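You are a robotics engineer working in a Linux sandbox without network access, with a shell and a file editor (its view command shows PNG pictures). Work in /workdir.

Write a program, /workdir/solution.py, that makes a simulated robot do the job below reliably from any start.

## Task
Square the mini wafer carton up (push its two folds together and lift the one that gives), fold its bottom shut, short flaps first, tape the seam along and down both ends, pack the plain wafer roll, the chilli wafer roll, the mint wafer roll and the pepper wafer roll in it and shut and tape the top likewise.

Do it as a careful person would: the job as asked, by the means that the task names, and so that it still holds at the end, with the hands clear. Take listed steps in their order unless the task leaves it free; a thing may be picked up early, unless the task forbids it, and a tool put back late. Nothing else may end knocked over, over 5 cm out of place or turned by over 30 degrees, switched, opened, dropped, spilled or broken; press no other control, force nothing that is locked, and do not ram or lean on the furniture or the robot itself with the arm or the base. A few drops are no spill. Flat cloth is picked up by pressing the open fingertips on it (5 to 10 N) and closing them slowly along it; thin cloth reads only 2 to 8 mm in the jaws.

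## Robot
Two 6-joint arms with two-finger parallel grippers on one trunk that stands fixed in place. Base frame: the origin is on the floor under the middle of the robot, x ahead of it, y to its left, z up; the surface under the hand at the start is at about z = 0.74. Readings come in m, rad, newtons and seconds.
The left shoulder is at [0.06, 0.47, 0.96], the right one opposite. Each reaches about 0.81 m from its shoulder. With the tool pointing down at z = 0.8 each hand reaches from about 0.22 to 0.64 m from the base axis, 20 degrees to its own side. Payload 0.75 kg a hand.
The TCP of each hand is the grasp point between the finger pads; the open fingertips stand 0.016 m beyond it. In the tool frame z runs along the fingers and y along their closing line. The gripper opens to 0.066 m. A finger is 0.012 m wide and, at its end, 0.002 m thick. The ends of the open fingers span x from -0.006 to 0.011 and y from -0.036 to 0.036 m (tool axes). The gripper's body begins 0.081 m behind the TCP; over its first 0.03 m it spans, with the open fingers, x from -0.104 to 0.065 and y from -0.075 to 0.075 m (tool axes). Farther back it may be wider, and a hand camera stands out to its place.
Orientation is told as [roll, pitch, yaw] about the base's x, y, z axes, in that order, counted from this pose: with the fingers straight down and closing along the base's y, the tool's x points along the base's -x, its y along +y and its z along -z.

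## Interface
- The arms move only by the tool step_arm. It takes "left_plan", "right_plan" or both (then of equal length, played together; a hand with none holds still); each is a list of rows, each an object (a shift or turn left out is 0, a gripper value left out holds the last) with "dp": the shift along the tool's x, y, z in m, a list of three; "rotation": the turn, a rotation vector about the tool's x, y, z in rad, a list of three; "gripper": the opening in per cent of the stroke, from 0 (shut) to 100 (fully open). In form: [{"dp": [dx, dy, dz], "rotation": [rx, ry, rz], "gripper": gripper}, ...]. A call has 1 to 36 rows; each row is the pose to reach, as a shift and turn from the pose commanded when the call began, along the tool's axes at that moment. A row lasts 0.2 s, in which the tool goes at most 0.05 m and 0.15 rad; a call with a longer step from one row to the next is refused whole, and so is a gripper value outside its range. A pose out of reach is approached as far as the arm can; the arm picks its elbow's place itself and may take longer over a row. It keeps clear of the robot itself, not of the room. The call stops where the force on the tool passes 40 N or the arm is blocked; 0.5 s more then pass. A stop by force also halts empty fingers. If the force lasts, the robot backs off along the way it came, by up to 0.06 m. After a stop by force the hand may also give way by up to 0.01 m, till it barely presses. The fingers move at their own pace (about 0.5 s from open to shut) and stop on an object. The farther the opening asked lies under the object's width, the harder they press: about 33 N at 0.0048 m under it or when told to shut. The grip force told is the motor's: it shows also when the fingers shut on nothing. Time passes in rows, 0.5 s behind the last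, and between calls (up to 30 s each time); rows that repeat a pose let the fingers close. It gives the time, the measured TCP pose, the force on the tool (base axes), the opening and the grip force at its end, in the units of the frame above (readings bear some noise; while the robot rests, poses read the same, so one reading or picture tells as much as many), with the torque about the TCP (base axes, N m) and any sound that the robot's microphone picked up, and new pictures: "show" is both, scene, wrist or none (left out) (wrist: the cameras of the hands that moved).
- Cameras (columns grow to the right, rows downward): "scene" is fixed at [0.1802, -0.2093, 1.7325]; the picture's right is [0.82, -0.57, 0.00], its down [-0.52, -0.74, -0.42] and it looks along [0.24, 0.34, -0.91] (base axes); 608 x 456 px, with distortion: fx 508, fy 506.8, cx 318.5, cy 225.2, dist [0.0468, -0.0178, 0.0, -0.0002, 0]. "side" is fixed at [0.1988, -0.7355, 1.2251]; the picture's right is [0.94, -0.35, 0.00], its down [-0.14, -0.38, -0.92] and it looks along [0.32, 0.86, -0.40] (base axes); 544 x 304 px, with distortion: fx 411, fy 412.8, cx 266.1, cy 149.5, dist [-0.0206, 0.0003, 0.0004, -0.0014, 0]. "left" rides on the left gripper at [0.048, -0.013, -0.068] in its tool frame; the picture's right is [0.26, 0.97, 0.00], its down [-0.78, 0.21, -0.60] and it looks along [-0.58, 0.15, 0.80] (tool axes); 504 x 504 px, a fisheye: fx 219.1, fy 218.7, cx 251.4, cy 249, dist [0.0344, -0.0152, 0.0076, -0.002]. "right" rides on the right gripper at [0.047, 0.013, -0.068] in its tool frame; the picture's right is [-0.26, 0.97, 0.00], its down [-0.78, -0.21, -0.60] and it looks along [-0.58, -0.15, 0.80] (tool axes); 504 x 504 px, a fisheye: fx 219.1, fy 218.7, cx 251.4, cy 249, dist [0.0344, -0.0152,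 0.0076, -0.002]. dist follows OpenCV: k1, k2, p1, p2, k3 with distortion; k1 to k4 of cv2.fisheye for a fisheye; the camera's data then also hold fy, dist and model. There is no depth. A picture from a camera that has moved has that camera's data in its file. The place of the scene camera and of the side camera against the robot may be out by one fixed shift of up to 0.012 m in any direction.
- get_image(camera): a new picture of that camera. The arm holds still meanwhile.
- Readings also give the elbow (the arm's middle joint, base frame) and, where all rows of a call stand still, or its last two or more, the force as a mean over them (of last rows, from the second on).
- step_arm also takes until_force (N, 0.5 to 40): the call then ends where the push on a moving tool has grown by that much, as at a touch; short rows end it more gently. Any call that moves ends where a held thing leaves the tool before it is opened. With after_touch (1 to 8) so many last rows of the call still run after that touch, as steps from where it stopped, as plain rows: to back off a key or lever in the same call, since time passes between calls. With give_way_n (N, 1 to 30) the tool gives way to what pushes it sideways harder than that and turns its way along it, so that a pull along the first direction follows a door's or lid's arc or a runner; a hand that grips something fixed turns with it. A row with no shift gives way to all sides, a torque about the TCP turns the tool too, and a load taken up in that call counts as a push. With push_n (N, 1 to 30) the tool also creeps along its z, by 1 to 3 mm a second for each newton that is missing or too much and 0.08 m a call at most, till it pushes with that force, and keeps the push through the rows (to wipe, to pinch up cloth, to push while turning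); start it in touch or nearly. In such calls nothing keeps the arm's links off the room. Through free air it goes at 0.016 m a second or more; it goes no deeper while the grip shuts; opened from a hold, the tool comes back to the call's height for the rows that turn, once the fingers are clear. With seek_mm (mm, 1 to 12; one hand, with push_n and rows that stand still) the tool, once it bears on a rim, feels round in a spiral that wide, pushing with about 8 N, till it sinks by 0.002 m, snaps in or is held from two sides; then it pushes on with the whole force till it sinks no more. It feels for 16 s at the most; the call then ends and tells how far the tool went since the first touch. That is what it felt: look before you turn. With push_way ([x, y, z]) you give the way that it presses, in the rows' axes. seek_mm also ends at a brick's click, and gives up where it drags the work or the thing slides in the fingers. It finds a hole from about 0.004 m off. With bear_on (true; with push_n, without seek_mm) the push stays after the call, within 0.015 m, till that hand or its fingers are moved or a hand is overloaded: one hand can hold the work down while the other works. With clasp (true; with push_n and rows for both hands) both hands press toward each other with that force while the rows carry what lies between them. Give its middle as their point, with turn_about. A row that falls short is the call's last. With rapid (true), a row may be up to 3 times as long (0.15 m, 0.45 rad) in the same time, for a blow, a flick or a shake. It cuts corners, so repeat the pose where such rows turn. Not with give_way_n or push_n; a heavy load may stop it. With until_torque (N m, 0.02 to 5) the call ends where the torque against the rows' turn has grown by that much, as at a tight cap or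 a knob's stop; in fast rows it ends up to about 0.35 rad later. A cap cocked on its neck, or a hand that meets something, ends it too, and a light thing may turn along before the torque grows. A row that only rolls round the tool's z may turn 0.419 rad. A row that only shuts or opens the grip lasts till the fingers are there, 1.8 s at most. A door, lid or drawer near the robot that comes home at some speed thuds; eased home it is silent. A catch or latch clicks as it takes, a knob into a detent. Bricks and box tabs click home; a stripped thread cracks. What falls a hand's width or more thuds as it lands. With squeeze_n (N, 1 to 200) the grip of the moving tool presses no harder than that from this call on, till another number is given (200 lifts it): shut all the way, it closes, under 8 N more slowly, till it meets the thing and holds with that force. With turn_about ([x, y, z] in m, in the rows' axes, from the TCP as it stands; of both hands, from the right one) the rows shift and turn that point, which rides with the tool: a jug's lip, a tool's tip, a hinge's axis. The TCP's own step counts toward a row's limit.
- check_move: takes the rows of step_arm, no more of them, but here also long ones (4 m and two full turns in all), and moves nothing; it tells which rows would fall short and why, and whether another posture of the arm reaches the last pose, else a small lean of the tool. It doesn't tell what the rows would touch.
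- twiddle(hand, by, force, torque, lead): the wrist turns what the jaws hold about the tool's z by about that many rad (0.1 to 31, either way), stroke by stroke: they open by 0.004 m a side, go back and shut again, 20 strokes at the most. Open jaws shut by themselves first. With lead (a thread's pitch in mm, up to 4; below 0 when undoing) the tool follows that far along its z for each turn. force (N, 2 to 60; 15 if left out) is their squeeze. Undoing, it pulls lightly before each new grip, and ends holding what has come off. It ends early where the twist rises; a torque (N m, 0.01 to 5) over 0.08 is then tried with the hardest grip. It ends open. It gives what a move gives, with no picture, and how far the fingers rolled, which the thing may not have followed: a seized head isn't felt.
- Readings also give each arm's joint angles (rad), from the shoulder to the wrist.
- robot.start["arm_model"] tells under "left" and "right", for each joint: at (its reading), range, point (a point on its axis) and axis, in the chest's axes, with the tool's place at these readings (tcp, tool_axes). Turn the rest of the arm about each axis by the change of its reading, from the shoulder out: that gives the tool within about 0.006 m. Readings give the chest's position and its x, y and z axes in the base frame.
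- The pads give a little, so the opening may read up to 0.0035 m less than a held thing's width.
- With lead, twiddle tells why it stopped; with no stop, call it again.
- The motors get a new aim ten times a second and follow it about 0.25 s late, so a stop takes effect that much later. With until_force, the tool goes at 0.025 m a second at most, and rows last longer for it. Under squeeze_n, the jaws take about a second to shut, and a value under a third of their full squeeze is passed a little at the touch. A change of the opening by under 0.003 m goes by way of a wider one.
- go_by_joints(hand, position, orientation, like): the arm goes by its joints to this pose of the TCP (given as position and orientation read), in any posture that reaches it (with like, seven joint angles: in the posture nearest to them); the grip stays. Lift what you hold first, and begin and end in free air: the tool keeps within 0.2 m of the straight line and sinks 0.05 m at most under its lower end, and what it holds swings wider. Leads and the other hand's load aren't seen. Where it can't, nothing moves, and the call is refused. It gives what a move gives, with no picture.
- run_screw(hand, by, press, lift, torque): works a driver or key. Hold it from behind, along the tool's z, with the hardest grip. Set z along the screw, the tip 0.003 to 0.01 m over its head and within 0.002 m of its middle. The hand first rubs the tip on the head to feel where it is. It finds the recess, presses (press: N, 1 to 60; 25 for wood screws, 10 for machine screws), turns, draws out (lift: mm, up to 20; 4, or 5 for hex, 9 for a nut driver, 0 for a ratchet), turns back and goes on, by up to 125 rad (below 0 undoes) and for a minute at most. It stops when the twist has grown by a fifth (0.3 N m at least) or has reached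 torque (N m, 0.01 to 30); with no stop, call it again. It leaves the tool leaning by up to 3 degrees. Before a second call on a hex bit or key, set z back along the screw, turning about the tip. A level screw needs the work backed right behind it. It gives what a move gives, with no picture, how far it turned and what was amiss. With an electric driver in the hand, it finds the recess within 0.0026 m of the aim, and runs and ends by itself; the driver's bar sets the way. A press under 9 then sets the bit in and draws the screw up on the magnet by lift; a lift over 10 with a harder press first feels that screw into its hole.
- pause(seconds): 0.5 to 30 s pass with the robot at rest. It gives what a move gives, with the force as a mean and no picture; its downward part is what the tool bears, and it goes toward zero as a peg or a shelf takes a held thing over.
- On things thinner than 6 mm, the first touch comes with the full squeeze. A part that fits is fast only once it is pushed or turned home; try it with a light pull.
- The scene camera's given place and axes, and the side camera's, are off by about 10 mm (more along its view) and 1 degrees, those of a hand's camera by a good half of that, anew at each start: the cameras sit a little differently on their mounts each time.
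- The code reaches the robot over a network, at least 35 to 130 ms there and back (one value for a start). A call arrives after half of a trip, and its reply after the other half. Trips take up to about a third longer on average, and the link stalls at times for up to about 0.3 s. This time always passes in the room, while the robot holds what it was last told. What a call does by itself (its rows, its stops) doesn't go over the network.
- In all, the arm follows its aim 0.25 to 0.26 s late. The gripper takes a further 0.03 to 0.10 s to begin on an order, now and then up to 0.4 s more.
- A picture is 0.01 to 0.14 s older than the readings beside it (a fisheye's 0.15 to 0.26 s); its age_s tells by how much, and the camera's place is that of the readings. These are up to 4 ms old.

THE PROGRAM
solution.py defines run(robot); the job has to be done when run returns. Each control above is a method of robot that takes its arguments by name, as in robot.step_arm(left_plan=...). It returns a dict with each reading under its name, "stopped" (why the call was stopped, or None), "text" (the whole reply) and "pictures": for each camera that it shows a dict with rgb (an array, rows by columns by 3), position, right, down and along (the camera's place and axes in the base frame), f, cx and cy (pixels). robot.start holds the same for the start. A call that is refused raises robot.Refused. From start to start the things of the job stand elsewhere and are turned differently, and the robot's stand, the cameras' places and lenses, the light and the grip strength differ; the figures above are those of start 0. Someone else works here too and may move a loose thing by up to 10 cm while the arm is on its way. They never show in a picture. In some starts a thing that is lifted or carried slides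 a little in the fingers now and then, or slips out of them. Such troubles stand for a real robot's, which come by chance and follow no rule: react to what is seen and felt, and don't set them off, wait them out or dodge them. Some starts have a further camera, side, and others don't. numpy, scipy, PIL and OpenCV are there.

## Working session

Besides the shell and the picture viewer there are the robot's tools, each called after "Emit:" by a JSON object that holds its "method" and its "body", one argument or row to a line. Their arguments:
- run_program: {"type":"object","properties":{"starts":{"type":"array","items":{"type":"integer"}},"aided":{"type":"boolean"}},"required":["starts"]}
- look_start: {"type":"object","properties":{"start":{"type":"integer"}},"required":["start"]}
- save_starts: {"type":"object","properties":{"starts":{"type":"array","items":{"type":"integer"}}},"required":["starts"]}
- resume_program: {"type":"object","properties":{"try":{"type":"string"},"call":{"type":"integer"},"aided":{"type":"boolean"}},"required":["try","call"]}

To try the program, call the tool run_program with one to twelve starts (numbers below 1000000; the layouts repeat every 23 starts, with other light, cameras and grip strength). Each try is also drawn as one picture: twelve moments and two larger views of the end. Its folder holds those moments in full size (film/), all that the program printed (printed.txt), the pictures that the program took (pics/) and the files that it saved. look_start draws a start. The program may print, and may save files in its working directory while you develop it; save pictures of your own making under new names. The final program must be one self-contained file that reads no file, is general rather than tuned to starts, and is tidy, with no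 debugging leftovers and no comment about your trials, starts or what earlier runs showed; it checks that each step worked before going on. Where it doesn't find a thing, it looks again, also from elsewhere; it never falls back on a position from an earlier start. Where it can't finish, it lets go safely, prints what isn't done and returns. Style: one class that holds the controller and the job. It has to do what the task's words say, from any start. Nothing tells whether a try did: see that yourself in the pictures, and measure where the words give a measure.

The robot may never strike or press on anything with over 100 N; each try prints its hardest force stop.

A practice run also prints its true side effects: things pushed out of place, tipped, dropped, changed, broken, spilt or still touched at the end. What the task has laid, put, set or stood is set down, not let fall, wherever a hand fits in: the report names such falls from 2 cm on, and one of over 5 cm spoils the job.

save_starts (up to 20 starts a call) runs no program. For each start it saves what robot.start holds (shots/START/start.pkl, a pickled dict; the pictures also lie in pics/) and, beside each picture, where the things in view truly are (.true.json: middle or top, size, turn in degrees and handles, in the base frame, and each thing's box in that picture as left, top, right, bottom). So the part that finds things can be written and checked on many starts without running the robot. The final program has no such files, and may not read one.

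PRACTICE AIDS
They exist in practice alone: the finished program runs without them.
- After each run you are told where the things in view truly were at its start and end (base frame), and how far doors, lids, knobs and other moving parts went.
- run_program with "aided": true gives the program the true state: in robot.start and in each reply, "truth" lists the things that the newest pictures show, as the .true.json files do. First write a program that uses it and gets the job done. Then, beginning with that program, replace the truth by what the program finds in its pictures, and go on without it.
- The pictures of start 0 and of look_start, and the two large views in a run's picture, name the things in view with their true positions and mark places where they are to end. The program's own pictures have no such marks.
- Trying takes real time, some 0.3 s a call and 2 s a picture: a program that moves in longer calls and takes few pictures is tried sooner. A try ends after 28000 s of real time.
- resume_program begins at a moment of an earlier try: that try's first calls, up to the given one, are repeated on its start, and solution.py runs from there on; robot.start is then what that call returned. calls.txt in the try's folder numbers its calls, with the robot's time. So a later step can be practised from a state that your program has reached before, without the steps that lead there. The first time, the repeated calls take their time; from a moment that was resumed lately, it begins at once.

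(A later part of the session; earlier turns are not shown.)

```bash
cd /workdir; wc -l src/*.py; cat src/0_head.py src/1_motion.py
```

```text
  191 src/0_head.py
  211 src/1_motion.py
  194 src/2_vision.py
  253 src/3_find.py
  157 src/4_square.py
   99 src/5_shut.py
  180 src/6_tape.py
  103 src/7_pack.py
   96 src/8_job.py
 1484 total
"""Square up the mini wafer carton, shut and tape its bottom, pack four rolls, shut and tape its top.

Lengths are in metres, forces in newtons, joint angles in radians and all other angles in degrees.
A pose is (position, axes); a row of a motion is (position, axes, jaw gap or None).
"""
import contextlib
import math

import cv2
import numpy as np
from scipy import sparse
from scipy.spatial.transform import Rotation

X, Y, Z = np.eye(3)
HANDS = ('left', 'right')
SIDE = {'left': 1, 'right': -1}
TABLE = 0.74

# The arms; the left one mirrors the right one.
SHOULDER = np.array([0.06, -0.47, 0.96])
MIRROR = np.diag([1.0, -1.0, 1.0])
TOOL_DOWN = np.diag([-1.0, 1.0, -1.0])
UPPER_ARM, FOREARM, HAND, ELBOW_BEND = 0.3059, 0.3, 0.1997, 0.1974
JOINT_LOW = np.array([-3.054, -1.815, 0.035, -3.054, -1.832, -3.054])
JOINT_HIGH = np.array([3.054, 1.221, 3.106, 3.054, 2.199, 3.054])
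JOINT_STIFFNESS = np.array([150.0, 230.0, 220.0, 55.0, 75.0, 10.0])
STROKE, TIP = 0.066, 0.016
FINGER = np.array([(x, y, 0.019) for x in (-0.006, 0.004) for y in (-0.002, 0.005)]
                  + [(x, y, -0.06) for x in (-0.028, 0.028) for y in (-0.001, 0.034)])
HAND_HULL = np.array(
    [(0, y, TIP) for y in (-0.035, 0, 0.035)] + [(x, y, -0.035) for x in (-0.012, 0.012) for y in (-0.048, 0.048)]
    + [(x, y, z) for x in (-0.028, 0.028) for y in (-0.075, -0.03, 0.03, 0.075) for z in (-0.081, -0.111)]
    + [(x, y, z) for x in (-0.104, -0.065) for y in (-0.022, 0.022) for z in (-0.096, -0.13)]
    + [(0.065, y, -0.066) for y in (-0.025, 0.025)]
    + [(x, y, -0.2) for x in (-0.035, 0.035) for y in (-0.035, 0.035)])
CALIBRATION_POSTURES = np.array([
    (-0.07, 0.44, 1.82, 1.02, 1.16, -1.89), (1.33, -0.23, 2.15, -0.96, 0.85, -2.74),
    (1.52, 0.97, 0.56, -0.65, 1.82, -0.33), (1.36, -0.01, 2.26, -1.29, 0.82, 0.33),
    (0.84, 1.03, 0.50, 0.61, 1.59, 1.85), (-0.01, 0.05, 2.11, 1.01, 1.28, 2.09),
    (0.85, 0.20, 1.45, 0.30, 1.15, 0.60)])

# The carton: inner length and width, flap length, the card's thickness, and the hinges' heights over its middle.
LENGTH, WIDTH, FLAP, CARD = 0.24, 0.145, 0.073, 0.0036
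LONG_HINGE, SHORT_HINGE = 0.041, 0.037
END = LENGTH / 2 + CARD
RIM, FLAT = 0.002, 10
FLAPS = ('near', 'far', 'left', 'right')
CLOSING_SITE, PACKING_SITE = (0.366, -0.05), (0.366, 0.015)
TAPING_SITE, TURNING_SITE = (0.383, -0.094, 144), (0.385, -0.04, 90)
ROLLS, ROLL_RADIUS = ('plain', 'chilli', 'mint', 'pepper'), 0.025

# Colours: the range of hue, and the saturations at which a pixel begins to count and counts in full.
COLOURS = {'card': (24, 100, 0.12, 0.26), 'red': (-30, 24, 0.14, 0.3), 'label': (26, 48, 0.45, 0.6),
           'plain': (50, 95, 0.55, 0.8), 'chilli': (-15, 24, 0.5, 0.9),
           'mint': (110, 175, 0.25, 0.55), 'pepper': (190, 260, 0.22, 0.45)}


def sin(angle):
    return math.sin(math.radians(angle))


def cos(angle):
    return math.cos(math.radians(angle))


def unit(vector):
    return np.asarray(vector, float) / np.linalg.norm(vector)


def heading(angle):
    return np.array([cos(angle), sin(angle), 0.0])


def rotation(vector):
    return Rotation.from_rotvec(vector).as_matrix()


def rotation_vector(matrix):
    return Rotation.from_matrix(matrix).as_rotvec()


def turn(axis, angle):
    return rotation(unit(axis) * math.radians(angle))


def about_y(radians):
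    c, s = math.cos(radians), math.sin(radians)
    return np.array([[c, 0, s], [0, 1, 0], [-s, 0, c]])


def about_z(radians):
    c, s = math.cos(radians), math.sin(radians)
    return np.array([[c, -s, 0], [s, c, 0], [0, 0, 1]])


def frame(along, x):
    """Tool axes with the fingers pointing `along` and the tool's x as near to `x` as can be."""
    along = unit(along)
    x = unit(x - along * (x @ along))
    return np.column_stack([x, np.cross(along, x), along])


def tip_at(point, axes, gap=None):
    return point - axes[:, 2] * TIP, axes, gap


def between(start, end, count):
    """`count` evenly spaced poses after `start`, the last one at `end`."""
    swing = rotation_vector(end[1] @ start[1].T)
    return [(start[0] + (end[0] - start[0]) * k / count, rotation(swing * k / count) @ start[1])
            for k in range(1, count + 1)]


def distance(a, b):
    """The shift (m) and the turn (rad) between two poses."""
    return np.linalg.norm(a[0] - b[0]), np.linalg.norm(rotation_vector(a[1] @ b[1].T))


def forward(hand, q):
    elbow = SHOULDER + about_z(q[0]) @ about_y(q[1] + ELBOW_BEND)[:, 2] * UPPER_ARM
    forearm = about_z(q[0]) @ about_y(q[1] + q[2])
    axes = forearm @ about_z(q[3]) @ about_y(q[4]) @ about_z(q[5])
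    position = elbow + forearm[:, 2] * FOREARM + axes[:, 2] * HAND
    return (MIRROR @ position, MIRROR @ axes @ MIRROR) if hand == 'left' else (position, axes)


def inverse(hand, pose, near=None):
    """The joint angles for a pose (those nearest to `near`, if given), or None beyond the arm's length."""
    position, axes = (MIRROR @ pose[0], MIRROR @ pose[1] @ MIRROR) if hand == 'left' else pose[:2]
    wrist = position - axes[:, 2] * HAND - SHOULDER
    bend = (wrist @ wrist - UPPER_ARM ** 2 - FOREARM ** 2) / (2 * UPPER_ARM * FOREARM)
    if abs(bend) > 1:
        return None
    elbow, waist = math.acos(bend), math.atan2(wrist[1], wrist[0])
    shoulder = (math.atan2(math.hypot(wrist[0], wrist[1]), wrist[2])
                - math.atan2(FOREARM * math.sin(elbow), UPPER_ARM + FOREARM * bend))
    rest = (about_z(waist) @ about_y(shoulder + elbow)).T @ axes
    q = np.array([waist, shoulder - ELBOW_BEND, elbow + ELBOW_BEND, math.atan2(rest[1, 2], rest[0, 2]),
                  math.acos(np.clip(rest[2, 2], -1, 1)), math.atan2(rest[2, 1], -rest[2, 0])])
    if near is None:
        return q
    options = np.array([q, q * [1, 1, 1, 1, -1, 1] + [0, 0, 0, math.pi, 0, math.pi]])
    options = near + (options - near + math.pi) % math.tau - math.pi
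    return options[np.abs(options - near).sum(axis=1).argmin()]


def jacobian(hand, q):
    position, axes = forward(hand, q)
    columns = []
    for nudge in np.eye(6) * 1e-5:
        moved, turned = forward(hand, q + nudge)
        spin = turned @ axes.T
        columns.append([*(moved - position), spin[2, 1], spin[0, 2], spin[1, 0]])
    return np.array(columns).T / 1e-5


def joint_lag(q, way):
    """How far the soft joints come to rest behind their command, having last moved `way` (-1 to 1)."""
    lever = UPPER_ARM * math.sin(q[1] + ELBOW_BEND) + 0.6 * FOREARM * math.sin(q[1] + q[2]) + 0.01
    rising = np.array([3.2, 1.2 - 14 * lever, 3.4, 3.0, 3.5, 3.3])
    falling = np.array([-2.9, -15 - 82 * lever, -13.6, -3.0, -3.7, -3.3])
    return (rising + falling + way * (rising - falling)) / 2000


def ramp(values, low, high):
    return np.clip((values - low) / (high - low), 0, 1)


def slab(centre, *half_edges):
    """The corners of a block."""
    corners = np.array([centre], float)
    for edge in half_edges:
        corners = np.vstack([corners + edge, corners - edge])
    return corners


def disc(centre, first, second, half_height):
    """Points round both rims of a cylinder."""
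    angles = np.linspace(0, math.tau, 24, endpoint=False)[:, None]
    rim = centre + np.cos(angles) * first + np.sin(angles) * second
    return np.vstack([rim + half_height, rim - half_height])


# The tape gun in its own frame: handle, roll, hub and the tape's run to the roller.
GUN_PARTS = [(slab((X + Y) * 0.001, X * 0.065, Y * 0.0105, Z * 0.015), 'red'),
             (disc(np.array([0.125, 0.0275, 0]), X * 0.054, Y * 0.054, Z * 0.025), 'card'),
             (disc(np.array([0.125, 0.0275, 0.025]), X * 0.0355, Y * 0.0355, Z * 0.001), 'red'),
             (slab(np.array([0.198, 0.003, 0]), np.array([0.024, -0.046, 0]), Z * 0.025), 'card')]
ROLLER, ROLLER_RADIUS, GUN_GRASP, GUN_WEIGHT = np.array([0.23, -0.03, 0]), 0.015, 0.04, 3.4


class CartonJob:
    """The arms' controller, the vision and the job. A step that fails raises RuntimeError."""

    def __init__(self, robot):
        self.robot = robot
        self.reply = robot.start
        self.offset = {hand: np.zeros(6) for hand in HANDS}
        self.sent, self.aim, self.joints, self.way, self.push, self.anchored = {}, {}, {}, {}, {}, {}
        self.told_mount = {}
        for hand in HANDS:
            self.take_over(hand)
            position, axes = self.read_pose(hand)
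            place, view = self.told_camera(robot.start['pictures'][hand])
            self.told_mount[hand] = axes.T @ (place - position), axes.T @ view
        self.mount = dict(self.told_mount)
        self.white = {}
        self.load = {hand: np.zeros((0, 3)) for hand in HANDS}
        self.sounds = ''
        self.leaflet_foot = 0.62
        self.box, self.outcomes = None, []
        self.gun = self.gun_place = self.held = self.roll_place = None
        self.gun_taken = False
        self.rolls, self.packed = {}, {}
        self.taped = set()

    # ------------------------------------------------------------------ moving the arms

    def read_pose(self, hand):
        axes = Rotation.from_euler('xyz', self.reply[hand + '_orientation']).as_matrix() @ TOOL_DOWN
        return np.array(self.reply[hand + '_position']), axes

    def read_joints(self, hand):
        return np.delete(np.array(self.reply[hand + '_joint angles']), 2)

    def pose(self, hand):
        """Where the tool truly is."""
        return forward(hand, self.read_joints(hand) + self.offset[hand])

    def gap(self, hand):
        return self.reply[hand + '_finger_gap']

    def holding(self, hand):
        return len(self.load[hand]) > 0

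    def take_over(self, hand):
        """Go on from where the arm stands; its command is unknown until it next goes by its joints."""
        self.sent[hand], self.aim[hand] = self.read_pose(hand), self.pose(hand)
        self.joints[hand] = self.read_joints(hand)
        self.way[hand], self.push[hand], self.anchored[hand] = np.zeros(6), np.zeros(3), False

    def solve(self, hand, pose, near=None, margin=0.0):
        """The joint readings that truly put the tool at a pose, or None if it is out of reach."""
        q = inverse(hand, pose, None if near is None else near + self.offset[hand])
        if q is None:
            return None
        q = q - self.offset[hand]
        return q if min((q - JOINT_LOW).min(), (JOINT_HIGH - q).min()) >= margin else None

    def call(self, control, **arguments):
        try:
            self.reply = getattr(self.robot, control)(**arguments)
        except self.robot.Refused as refusal:
            raise RuntimeError(f'the robot refused a move ({refusal})') from refusal
        self.sounds += ' '.join(line for line in self.reply['text'].split('\n') if 'heard' in line)

    def commands(self, hand, track, push, rise):
        """For each row: the command that makes up for the joints' lag and adds the push, and the arm's state."""
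        q, way, rows = self.joints[hand], self.way[hand], []
        for k, row in enumerate(track):
            goal = self.solve(hand, row, q)
            if goal is None or np.abs(goal - q).max() > 0.8:
                raise RuntimeError(f'the {hand} arm does not reach {np.round(row[0], 3)}')
            way, q = np.clip(way + (goal - q) / 0.002, -1, 1), goal
            force = self.push[hand] + (push - self.push[hand]) * min(1, (k + 1) / rise)
            give = jacobian(hand, q)[:3].T @ force / JOINT_STIFFNESS if force.any() else 0
            rows.append((forward(hand, q + joint_lag(q, way) + give), row[:2], q, way, row[2]))
        return rows

    def play(self, tracks, push=None, rise=None, hold=1, **options):
        """Run one list of rows for each hand. `push` (a force for each hand) builds up over `rise` rows and stays."""
        count = max(map(len, tracks.values()))
        push = {hand: np.array((push or {}).get(hand, self.push[hand]), float) for hand in tracks}
        plans = {hand: self.commands(hand, track + track[-1:] * (count + hold - len(track)), push[hand], rise or count)
                 for hand, track in tracks.items()}
        rows, last = [], dict(self.sent)
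        for k in range(count + hold):
            spans = np.array([distance(last[hand], plan[k][0]) for hand, plan in plans.items()])
            pieces = max(1, math.ceil((spans / (0.049, 0.147)).max()))
            lines = {hand: between(last[hand], plan[k][0], pieces) for hand, plan in plans.items()}
            rows += [{hand: (lines[hand][j], *plans[hand][k][1:]) for hand in plans} for j in range(pieces)]
            last = {hand: plan[k][0] for hand, plan in plans.items()}
        self.push.update(push)
        for first in range(0, len(rows), 36):
            chunk, arguments = rows[first:first + 36], dict(options)
            for hand in plans:
                position, axes = self.sent[hand]
                arguments[hand + '_plan'] = [
                    {'dp': (axes.T @ (command[0] - position)).tolist(),
                     'rotation': rotation_vector(axes.T @ command[1]).tolist(),
                     **({} if gap is None else {'gripper': float(np.clip(100 * gap / STROKE, 0, 100))})}
                    for command, *_, gap in (row[hand] for row in chunk)]
            self.call('step_arm', **arguments)
            for hand in plans:
                self.sent[hand], self.aim[hand], self.joints[hand], self.way[hand] = chunk[-1][hand][:4]
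            if self.reply['stopped']:
                for hand in HANDS:
                    self.take_over(hand)
                raise RuntimeError(self.reply['stopped'])

    def move(self, goals, speed=0.025, spin=0.1, rows=1, **options):
        """Straight lines through one row, or a list of rows, for each hand; `speed` and `spin` are per row."""
        goals = {hand: goal if isinstance(goal, list) else [goal] for hand, goal in goals.items()}
        tracks, last = {hand: [] for hand in goals}, dict(self.aim)
        for k in range(max(map(len, goals.values()))):
            leg = {hand: goal[min(k, len(goal) - 1)] for hand, goal in goals.items()}
            spans = np.array([distance(last[hand], row) for hand, row in leg.items()])
            count = max(rows, math.ceil((spans / (speed, spin)).max() - 1e-6))
            for hand, row in leg.items():
                tracks[hand] += [(*pose, row[2]) for pose in between(last[hand], row, count)]
            last = leg
        self.play(tracks, **options)

    def shift(self, shifts, **options):
        self.move({hand: (self.aim[hand][0] + by, self.aim[hand][1], None) for hand, by in shifts.items()}, **options)

    def sweep(self, row_at, keys, rows, hands=HANDS, **options):
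        """Follow `row_at(hand, *key)` while the key glides through `keys`, in `rows` rows from each to the next."""
        keys = np.array(keys, float)
        steps = [a + (b - a) * k / rows for a, b in zip(keys, keys[1:]) for k in range(1, rows + 1)]
        self.play({hand: [row_at(hand, *key) for key in [keys[0]] + steps] for hand in hands}, **options)

    def grip(self, hand, gap, **options):
        self.play({hand: [(*self.aim[hand], gap)]}, hold=3, **options)

    def let_go(self, hand, gap):
        self.load[hand] = np.zeros((0, 3))
        self.grip(hand, gap, squeeze_n=200)

    def press(self, push, rows=4):
        self.play({hand: [(*self.aim[hand], None)] * rows for hand in push}, push=push, hold=2)

    def release(self, shifts, **options):
        self.shift(shifts, push=dict.fromkeys(shifts, np.zeros(3)), rise=1, **options)

    def clearance(self, hand, pose):
        """How far a hand and its load keep from the table's things, the deck, the leaflet and the other hand."""
        points = pose[0] + np.vstack([HAND_HULL, self.load[hand]]) @ pose[1].T
        x, _, z = points.T
        other = self.aim['left' if hand == 'right' else 'right']
        room = [z - 0.8, np.maximum(x - 0.165, z - 0.835), (self.leaflet_foot - x) * sin(60) + (z - TABLE) * cos(60),
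                np.linalg.norm(points - other[0] + other[1][:, 2] * 0.08, axis=1) - 0.11]
        if self.box is not None:
            centre, axes = self.box_frame(self.box)
            corners = (np.vstack(self.box_slabs(self.box)) - centre) @ axes
            local = (points - centre) @ axes
            room.append(np.maximum(corners.min(axis=0) - local, local - corners.max(axis=0)).max(axis=1))
        return np.array([part.min() for part in room])

    def route(self, hand, goal):
        """Joint postures that lead to the goal's through free air."""
        start = self.joints[hand]

        def room(q):
            return self.clearance(hand, forward(hand, q + self.offset[hand]))

        def free(a, b):
            needed = np.minimum(0.025, np.minimum(room(a), room(b)) - 0.003)
            shares = np.linspace(0, 1, 3 + int(np.abs(b - a).max() / 0.05))[1:-1]
            return all((room(a + (b - a) * share) >= needed).all() for share in shares)

        def raised(q, height):
            position, axes = forward(hand, q + self.offset[hand])
            lifted = self.solve(hand, (position + Z * height, axes), q, 0.02)
            return q - [0, 2 * height, 0, 0, 0, 0] if lifted is None else lifted

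        rest = self.solve(hand, self.rest_pose(hand))
        detours = [[]] + [[raised(start, a), raised(goal, b)][(a == 0):2 - (b == 0)] for a, b in (
            (0, 0.05), (0.05, 0), (0.05, 0.05), (0, 0.11), (0.11, 0), (0.11, 0.11), (0.18, 0.18))]
        detours += [[rest], [raised(start, 0.08), rest, raised(goal, 0.08)], [raised(start, 0.2), rest, raised(goal, 0.2)]]
        for detour in detours:
            stops = [start, *detour, goal]
            if all(free(a, b) for a, b in zip(stops, stops[1:])):
                return stops
        raise RuntimeError(f'the {hand} arm finds no free way')

    def travel(self, goals, hold=1):
        """Go through free air to a row for each hand."""
        tracks = {}
        for hand, row in goals.items():
            goal = self.solve(hand, row)
            if goal is None:
                raise RuntimeError(f'the {hand} arm does not reach {np.round(row[0], 3)}')
            stops, tracks[hand] = self.route(hand, goal), []
            for a, b in zip(stops, stops[1:]):
                shift, swing = distance(forward(hand, a), forward(hand, b))
                count = math.ceil(max(shift / 0.04, swing / 0.13, np.abs(b - a).max() / 0.17, 1))
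                tracks[hand] += [(*forward(hand, a + (b - a) * k / count + self.offset[hand]), row[2])
                                 for k in range(1, count + 1)]
        self.play(tracks, push={hand: self.push[hand] * self.holding(hand) for hand in goals}, hold=hold)
        for hand in goals:
            if not self.anchored[hand]:
                q = self.joints[hand]
                position, axes = self.sent[hand] = forward(hand, q + joint_lag(q, self.way[hand]))
                self.call('go_by_joints', hand=hand, position=position.tolist(), like=np.insert(q, 2, 0).tolist(),
                          orientation=Rotation.from_matrix(axes @ TOOL_DOWN).as_euler('xyz').tolist())
                self.anchored[hand] = not self.reply['stopped']

    @staticmethod
    def rest_pose(hand, gap=None):
        return np.array([0.3, SIDE[hand] * 0.42, 1.05]), TOOL_DOWN, gap
```

```bash
cd /workdir; cat src/4_square.py src/5_shut.py
```

```text
    # ------------------------------------------------------------------ squaring the carton up

    def fold_row(self, hand, box, out=0.0, up=0.0):
        """Leaning fingertips `out` from a fold and `up` over the table; they straddle a fold that has already risen."""
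        outward, risen = heading(box['yaw']) * SIDE[hand], hand == 'right' and box['shear'] > FLAT
        spot = np.array([box['x'], box['y'], TABLE + 0.0015 + up]) \
            + outward * ((LENGTH + WIDTH * cos(box['shear'])) / 2 + 0.003 + out)
        axes = frame(-outward * sin(23) - Z * cos(23), heading(box['yaw'] + 90))
        return tip_at(spot + (Z * (WIDTH * sin(box['shear']) - 0.004) - outward * 0.008) * risen, axes,
                      0.0185 if risen else 0.003)

    def fold_room(self, box):
        """How far hands at the flat carton's folds keep from the other things."""
        points = []
        for hand in HANDS:
            position, axes, gap = self.fold_row(hand, box, 0.012)
            backs = [(x, side * (gap / 2 + 0.002 + 0.27 * back), TIP - back)
                     for x in (-0.012, 0.012) for side in (-1, 1) for back in np.linspace(0, 0.08, 9)]
            points.append(position + np.vstack([backs, HAND_HULL[7:]]) @ axes.T)
        return self.room(np.vstack(points))

    def slide_room(self, start, end):
        """How far the flat carton keeps from the other things as it slides from one place to another."""
        rim = np.array([(u, v) for u in np.linspace(-0.193, 0.193, 21) for v in np.linspace(-0.115, 0.115, 13)
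                        if abs(u) > 0.19 or abs(v) > 0.11])
        points = []
        for share in np.linspace(0.2, 1, 5):
            x, y, yaw = (start[key] + (end[key] - start[key]) * share for key in ('x', 'y', 'yaw'))
            points.append((x, y, TABLE) + rim @ [heading(yaw), heading(yaw + 90)])
        return self.room(np.vstack(points))

    def squaring_site(self):
        """The best place for squaring the flat carton up."""
        def merit(site):
            return (min(self.fold_room(site), 0.015) + min(self.slide_room(self.box, site), 0.012)
                    - 0.04 * abs(site['x'] - 0.365) - 0.01 * abs(site['y'] + 0.04) - 0.0001 * abs(site['yaw'] - 90))

        return max(({**self.box, 'x': x, 'y': y, 'yaw': yaw} for x in np.arange(0.335, 0.4, 0.015)
                    for y in np.arange(-0.1, 0.03, 0.008) for yaw in (85, 90, 95)), key=merit)

    def placed_well(self):
        return (abs(self.box['x'] - 0.365) < 0.045 and abs(self.box['yaw'] - 90) < 10
                and self.fold_room(self.box) > min(0.004, self.fold_room(self.squaring_site()) - 0.005))

    def slide_flat(self):
        """Slide the flat carton, under a fingertip of each hand, to where there is room at both folds."""
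        def row(hand, x, y, yaw, height):
            outward = heading(yaw) * SIDE[hand]
            axes = frame(-outward * sin(10) - Z * cos(10), heading(yaw + 90))
            return tip_at(np.array([x, y, TABLE + 0.009 + height]) + outward * 0.13, axes, 0)

        self.approach_box(lambda hand: row(hand, self.box['x'], self.box['y'], self.box['yaw'], 0.1))
        site = self.squaring_site()
        start, end = ([box[key] for key in ('x', 'y', 'yaw')] for box in (self.box, site))
        self.expect(site, {})
        self.sweep(row, [start + [0.1], start + [0.015], start + [0]], 4)
        self.press(dict.fromkeys(HANDS, -Z * 7))
        self.sweep(row, [start + [0], end + [0]], 16, hold=2)
        self.release(dict.fromkeys(HANDS, Z * 0.08))
        self.find_box()

    def square_up(self):
        """Push the folds together, lift the one that gives, and bend the walls well past square."""
        self.approach_box(lambda hand: self.fold_row(hand, self.box, 0.008, 0.1))
        box, along, flat = self.box, heading(self.box['yaw']), self.box['shear'] < FLAT
        corner = np.array([box['x'], box['y'], TABLE + CARD]) + along * ((LENGTH + WIDTH * cos(box['shear'])) / 2 + 0.008)
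        axes = self.aim['right'][1]

        def fold(angle):
            return corner - along * (LENGTH + WIDTH * cos(angle)) + Z * WIDTH * sin(angle)

        def arc(*angles):
            gaps = [0.003 + 0.0155 * round(2 * ramp(angle, 40, 70)) / 2 if flat else 0.0185 for angle in angles]
            return [tip_at(fold(angle) + axes[:, 1] * (-gap / 2 if flat else 0.005), axes, gap)
                    for angle, gap in zip(angles, gaps)]

        self.expect(*({'shear': angle, **dict(zip('xy', (corner + fold(angle)) / 2))} for angle in (83, 45)), {})
        self.move({hand: self.fold_row(hand, box, 0.008, 0.02) for hand in HANDS})
        self.move({'left': self.fold_row('left', box, 0.008, 0.001), 'right': self.fold_row('right', box, 0.008, 0.004)},
                  speed=0.005, push={'left': -Z * 6})
        self.move({'right': self.fold_row('right', box, -0.01, 0.004)}, speed=0.004)
        self.press({'left': -along * 4 - Z * 2, 'right': along * (14 if flat else 2)})
        if flat:
            self.check('pressed')
            self.shift({'right': -Z * 0.004}, speed=0.002, hold=2)
            self.shift({'right': Z * 0.034 + along * 0.003}, speed=0.004)
            self.check('lifted')
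        self.move({'right': arc(*np.arange(72, max(box['shear'], 15), -10.4)[::-1])}, speed=0.012, rise=4,
                  push={'right': unit(corner - fold(60)) * 10})
        self.check('72')
        self.press({'right': along * 8 - Z * 22})
        self.release({'left': along * 0.05 + Z * 0.11})
        self.move({'right': arc(84, 96)}, speed=0.012, push={'right': along * 3 - Z * 22})
        self.move({'right': arc(106, 112)}, speed=0.012, push={'right': along * 2 - Z * 12})
        for angle in (117, 122, 128, 134):
            self.move({'right': arc(angle)}, speed=0.006, hold=2)
            if (self.pose('right')[0] + axes[:, 2] * TIP)[2] < fold(126)[2]:
                break
        self.call('pause', seconds=6)
        self.check('122')
        self.move({'right': arc(115, 105, 95, 82)}, speed=0.015, push={'right': 0 * Z}, rise=1)
        self.release({'right': Z * 0.06 - along * 0.06})
        self.find_box()

    def clasp_row(self, hand, x, y, z, yaw, roll, slope, out=0.001):
        """A shut fingertip on an end wall: `roll` turns the hand about its fingers, which point down by `slope`."""
        along = heading(yaw)
        inward = -along * SIDE[hand]
        axes = turn(np.cross(Z, inward), slope) @ turn(along, roll) @ frame(inward, Z)
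        return tip_at(np.array([x, y, z]) - inward * (END + out), axes, 0)

    def clasp(self, up):
        """Take the carton between a fingertip of each hand, `up` over its middle. Gives the key of that clasp."""
        def key(higher):
            return *(self.box_frame(self.box)[0] + Z * (up + higher)), self.box['yaw'], -90, 25

        self.approach_box(lambda hand: self.clasp_row(hand, *key(0.07), 0.07))
        self.sweep(self.clasp_row, [(*key(0.07), 0.07), (*key(0.005), 0.025), (*key(0), 0.001)], 5)
        self.press({hand: -heading(self.box['yaw']) * SIDE[hand] * 10 for hand in HANDS})
        return key(0)

    def carry(self, keys, rows, **options):
        """Move the clasped carton, having felt that it is between the fingertips."""
        left, right = (position + axes[:, 2] * TIP for position, axes in map(self.pose, HANDS))
        if np.linalg.norm(left - right) < 2 * END - 0.01:
            raise RuntimeError('the carton is not between the fingertips')
        self.sweep(self.clasp_row, keys, rows, push={'left': -Y * 10, 'right': Y * 10}, **options)

    def unclasp(self):
        self.release({hand: Y * SIDE[hand] * 0.025 + Z * 0.005 for hand in HANDS}, speed=0.01)
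        self.shift({hand: Y * SIDE[hand] * 0.04 + Z * 0.09 for hand in HANDS})

    def stand_up(self):
        """Stand the squared carton with its bottom flaps up."""
        (x, y), z, start = CLOSING_SITE, TABLE + LONG_HINGE + FLAP, self.clasp(0.015)
        lifted, turned = (x, y, TABLE + 0.17, 90, -90, 12), (x + 0.015, y, TABLE + 0.16, 90, 0, 12)
        self.expect({'x': x, 'y': y, 'z': z, 'yaw': 90, 'roll': 90}, {})
        self.carry([start, (*start[:2], TABLE + 0.13, start[3], -90, 18), lifted], 5)
        self.carry([lifted, turned], 15)
        self.check('turned')
        self.carry([turned, (x + 0.015, y, z - 0.002, 90, 0, 20)], 8, hold=2)
        self.unclasp()
        self.find_box()

    def turn_over(self):
        """Stand the carton on its taped bottom."""
        (x, y), z, start = PACKING_SITE, TABLE + LONG_HINGE + CARD / 2, self.clasp(-0.02)
        lifted, turned = ((*start[:2], TABLE + 0.16, 90, roll, 12) for roll in (-90, 90))
        self.expect({'x': x, 'y': y, 'z': z, 'yaw': 90, 'lower': 90, **dict.fromkeys(FLAPS, 0)}, {})
        self.carry([start, lifted], 7)
        self.carry([lifted, turned], 30)
        self.check('turned')
        self.carry([turned, (x, y, z + 0.035, 90, 90, 30), (x, y, z + 0.016, 90, 90, 40)], 7, hold=2)
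        self.check('down')
        self.unclasp()
        self.find_box()

    # ------------------------------------------------------------------ shutting the flaps

    def flap_row(self, hand, name, angle, radius=0.055, off=0.004, along=0.0):
        """A shut fingertip `off` the outside of an upper flap that is folded in by `angle`."""
        middle, edge, out = self.box_walls(self.box)[name]
        inward = -heading(self.box['yaw']) * SIDE[hand]
        if name in HANDS:
            hinge, out, axes = middle + Z * SHORT_HINGE, -inward, frame(inward * sin(50) - Z * cos(50), -X)
        else:
            upright = Z * cos(18) + out * sin(18)
            hinge, axes = middle + Z * LONG_HINGE + edge * along, frame(inward * sin(40) - upright * cos(40), upright)
        return tip_at(hinge + (Z * cos(angle) - out * sin(angle)) * radius + (out * cos(angle) + Z * sin(angle)) * off,
                      axes, 0)

    def rim_row(self, hand, aside, lean, twist, gap, out=0.0, up=0.0):
        """A finger that lies over an end's rim, `aside` from its middle, and holds the short flap down. The hand
        leans toward the robot and twists, so that its other finger can fold the far long flap."""
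        middle, edge, _ = self.box_walls(self.box)[hand]
        inward, far = -heading(self.box['yaw']) * SIDE[hand], heading(self.box['yaw'] - 90)
        far, upright = far * cos(lean) + Z * sin(lean), Z * cos(lean) - far * sin(lean)
        fingers, back = inward * sin(54) - upright * cos(54), inward * cos(54) + upright * sin(54)
        across, back = far * cos(twist) + back * sin(twist), back * cos(twist) - far * sin(twist)
        rim = middle + edge * aside + Z * (SHORT_HINGE + up) - inward * out
        return tip_at(rim + fingers * 0.036 + back * 0.0108 + across * (gap / 2 + 0.0117), frame(fingers, back), gap)

    def crease_short_flaps(self):
        """Bend both short flaps well in, so that they spring back only part of the way. This squares the walls."""
        def row(hand, angle, radius=0.05, off=0.004):
            return self.flap_row(hand, hand, angle, radius, off)

        self.approach_box(lambda hand: row(hand, 0, 0.08, 0.05))
        self.expect({'left': 56, 'right': 56, 'shear': 87}, {'left': 56}, {'right': 56}, {})
        self.sweep(row, [(0, 0.08, 0.05), (0, 0.05, 0.02), (0, 0.05, 0.004)], 3)
        self.sweep(row, [(0,), (112,)], 14, hold=8)
        self.check('creased')
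        self.sweep(row, [(112, 0.05, 0.004), (60, 0.05, 0.02), (40, 0.06, 0.06)], 4)
        self.find_box()

    def shut_flaps(self):
        """Hold the short flaps down, fold the long ones over them and press these flat."""
        def row(hand, lean, twist, gap, out, up):
            if hand == 'left':
                return self.rim_row(hand, -0.041, 0, 0, 0, out, up)
            return self.rim_row(hand, 0.021, lean, twist, gap, out, up)

        def near(angle, radius, off):
            return self.flap_row('left', 'near', angle, radius, off, -0.065)

        def far(angle, radius, off):
            return self.flap_row('right', 'far', angle, radius, off, -0.085)

        over, down = (8, 12, STROKE, 0.04, 0.07), (8, 12, STROKE, 0, RIM)
        half, most, whole = (25, 25, 0.062, 0, RIM), (37, 34, 0.045, 0, RIM), (39, 35, 0.03, 0, RIM)
        across = heading(self.box['yaw'] - 90)
        outcomes = [{'near': a, 'far': b, 'left': 87, 'right': 87} for a, b in ((52, 52), (15, 45), (45, 15))] + [{}]
        self.approach_box(lambda hand: row(hand, *over))
        self.expect(*outcomes)
        self.sweep(row, [over, (8, 12, STROKE, 0.005, 0.03), down], 5)
        self.press(dict.fromkeys(HANDS, -Z * 11))
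        self.check('short')
        self.sweep(row, [down, half, most, whole], 4, ['right'])
        self.check('far')
        self.release({'left': heading(self.box['yaw']) * 0.06 + Z * 0.09})
        self.move({'left': [near(0, 0.11, 0.03), near(0, 0.06, 0.025)]})
        self.move({'left': [near(angle, 0.06, 0.005) for angle in (0, 20, 40)]}, 0.008, push={'left': across * 7})
        self.check('near40')
        self.move({'left': [near(angle, 0.055, 0.003) for angle in (65, 90)]}, 0.008,
                  push={'left': across * 3 - Z * 12})
        self.check('near90')
        self.sweep(row, [whole, most, half], 3, ['right'], push={'right': 0 * Z})
        self.sweep(row, [half, (25, 25, 0.062, 0.06, 0.045), (25, 25, 0.062, 0.06, 0.12)], 4, ['right'])
        self.expect({**outcomes[0], 'near': 90, 'far': 30}, *outcomes[1:])
        self.find_box(['right'])
        self.expect(*outcomes)
        if self.box['near'] < 65:
            raise RuntimeError('the near flap is not down')
        self.travel({'right': far(25, 0.11, 0.03)})
        self.move({'right': far(25, 0.058, 0.012)})
        self.move({'right': [far(angle, 0.055, 0.004) for angle in (35, 50, 70, 90)]}, 0.008, push={'right': -Z * 9})
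        self.check('both')
        self.call('pause', seconds=10)
        self.release(dict.fromkeys(HANDS, Z * 0.1))
        self.find_box()

    def turn_box(self, x, y, yaw):
        """Take the standing carton between two fingertips and slide it round on the table."""
        def row(hand, x, y, yaw, out, up):
            bearing = 90 + (yaw - 90) * {'left': 0.8, 'right': 0.45}[hand]
            axes = frame(-heading(bearing) * SIDE[hand] * sin(27) - Z * cos(27), -Z * SIDE[hand])
            return tip_at(np.array([x, y, self.box['z'] + up]) + heading(yaw) * SIDE[hand] * (END + out), axes, 0)

        self.approach_box(lambda hand: row(hand, self.box['x'], self.box['y'], self.box['yaw'], 0.035, 0.13))
        start, end = [self.box[key] for key in ('x', 'y', 'yaw')], [x, y, yaw]
        self.expect({'x': x, 'y': y, 'yaw': yaw}, {})
        self.sweep(row, [start + [0.035, 0.13], start + [0.025, 0.013], start + [-0.002, 0.013]], 5)
        self.sweep(row, [start + [-0.002, 0.013], end + [-0.002, 0.013]], 18, hold=2)
        self.sweep(row, [end + [-0.002, 0.013], end + [0.025, 0.016], end + [0.035, 0.13]], 4)
        self.find_box()
```

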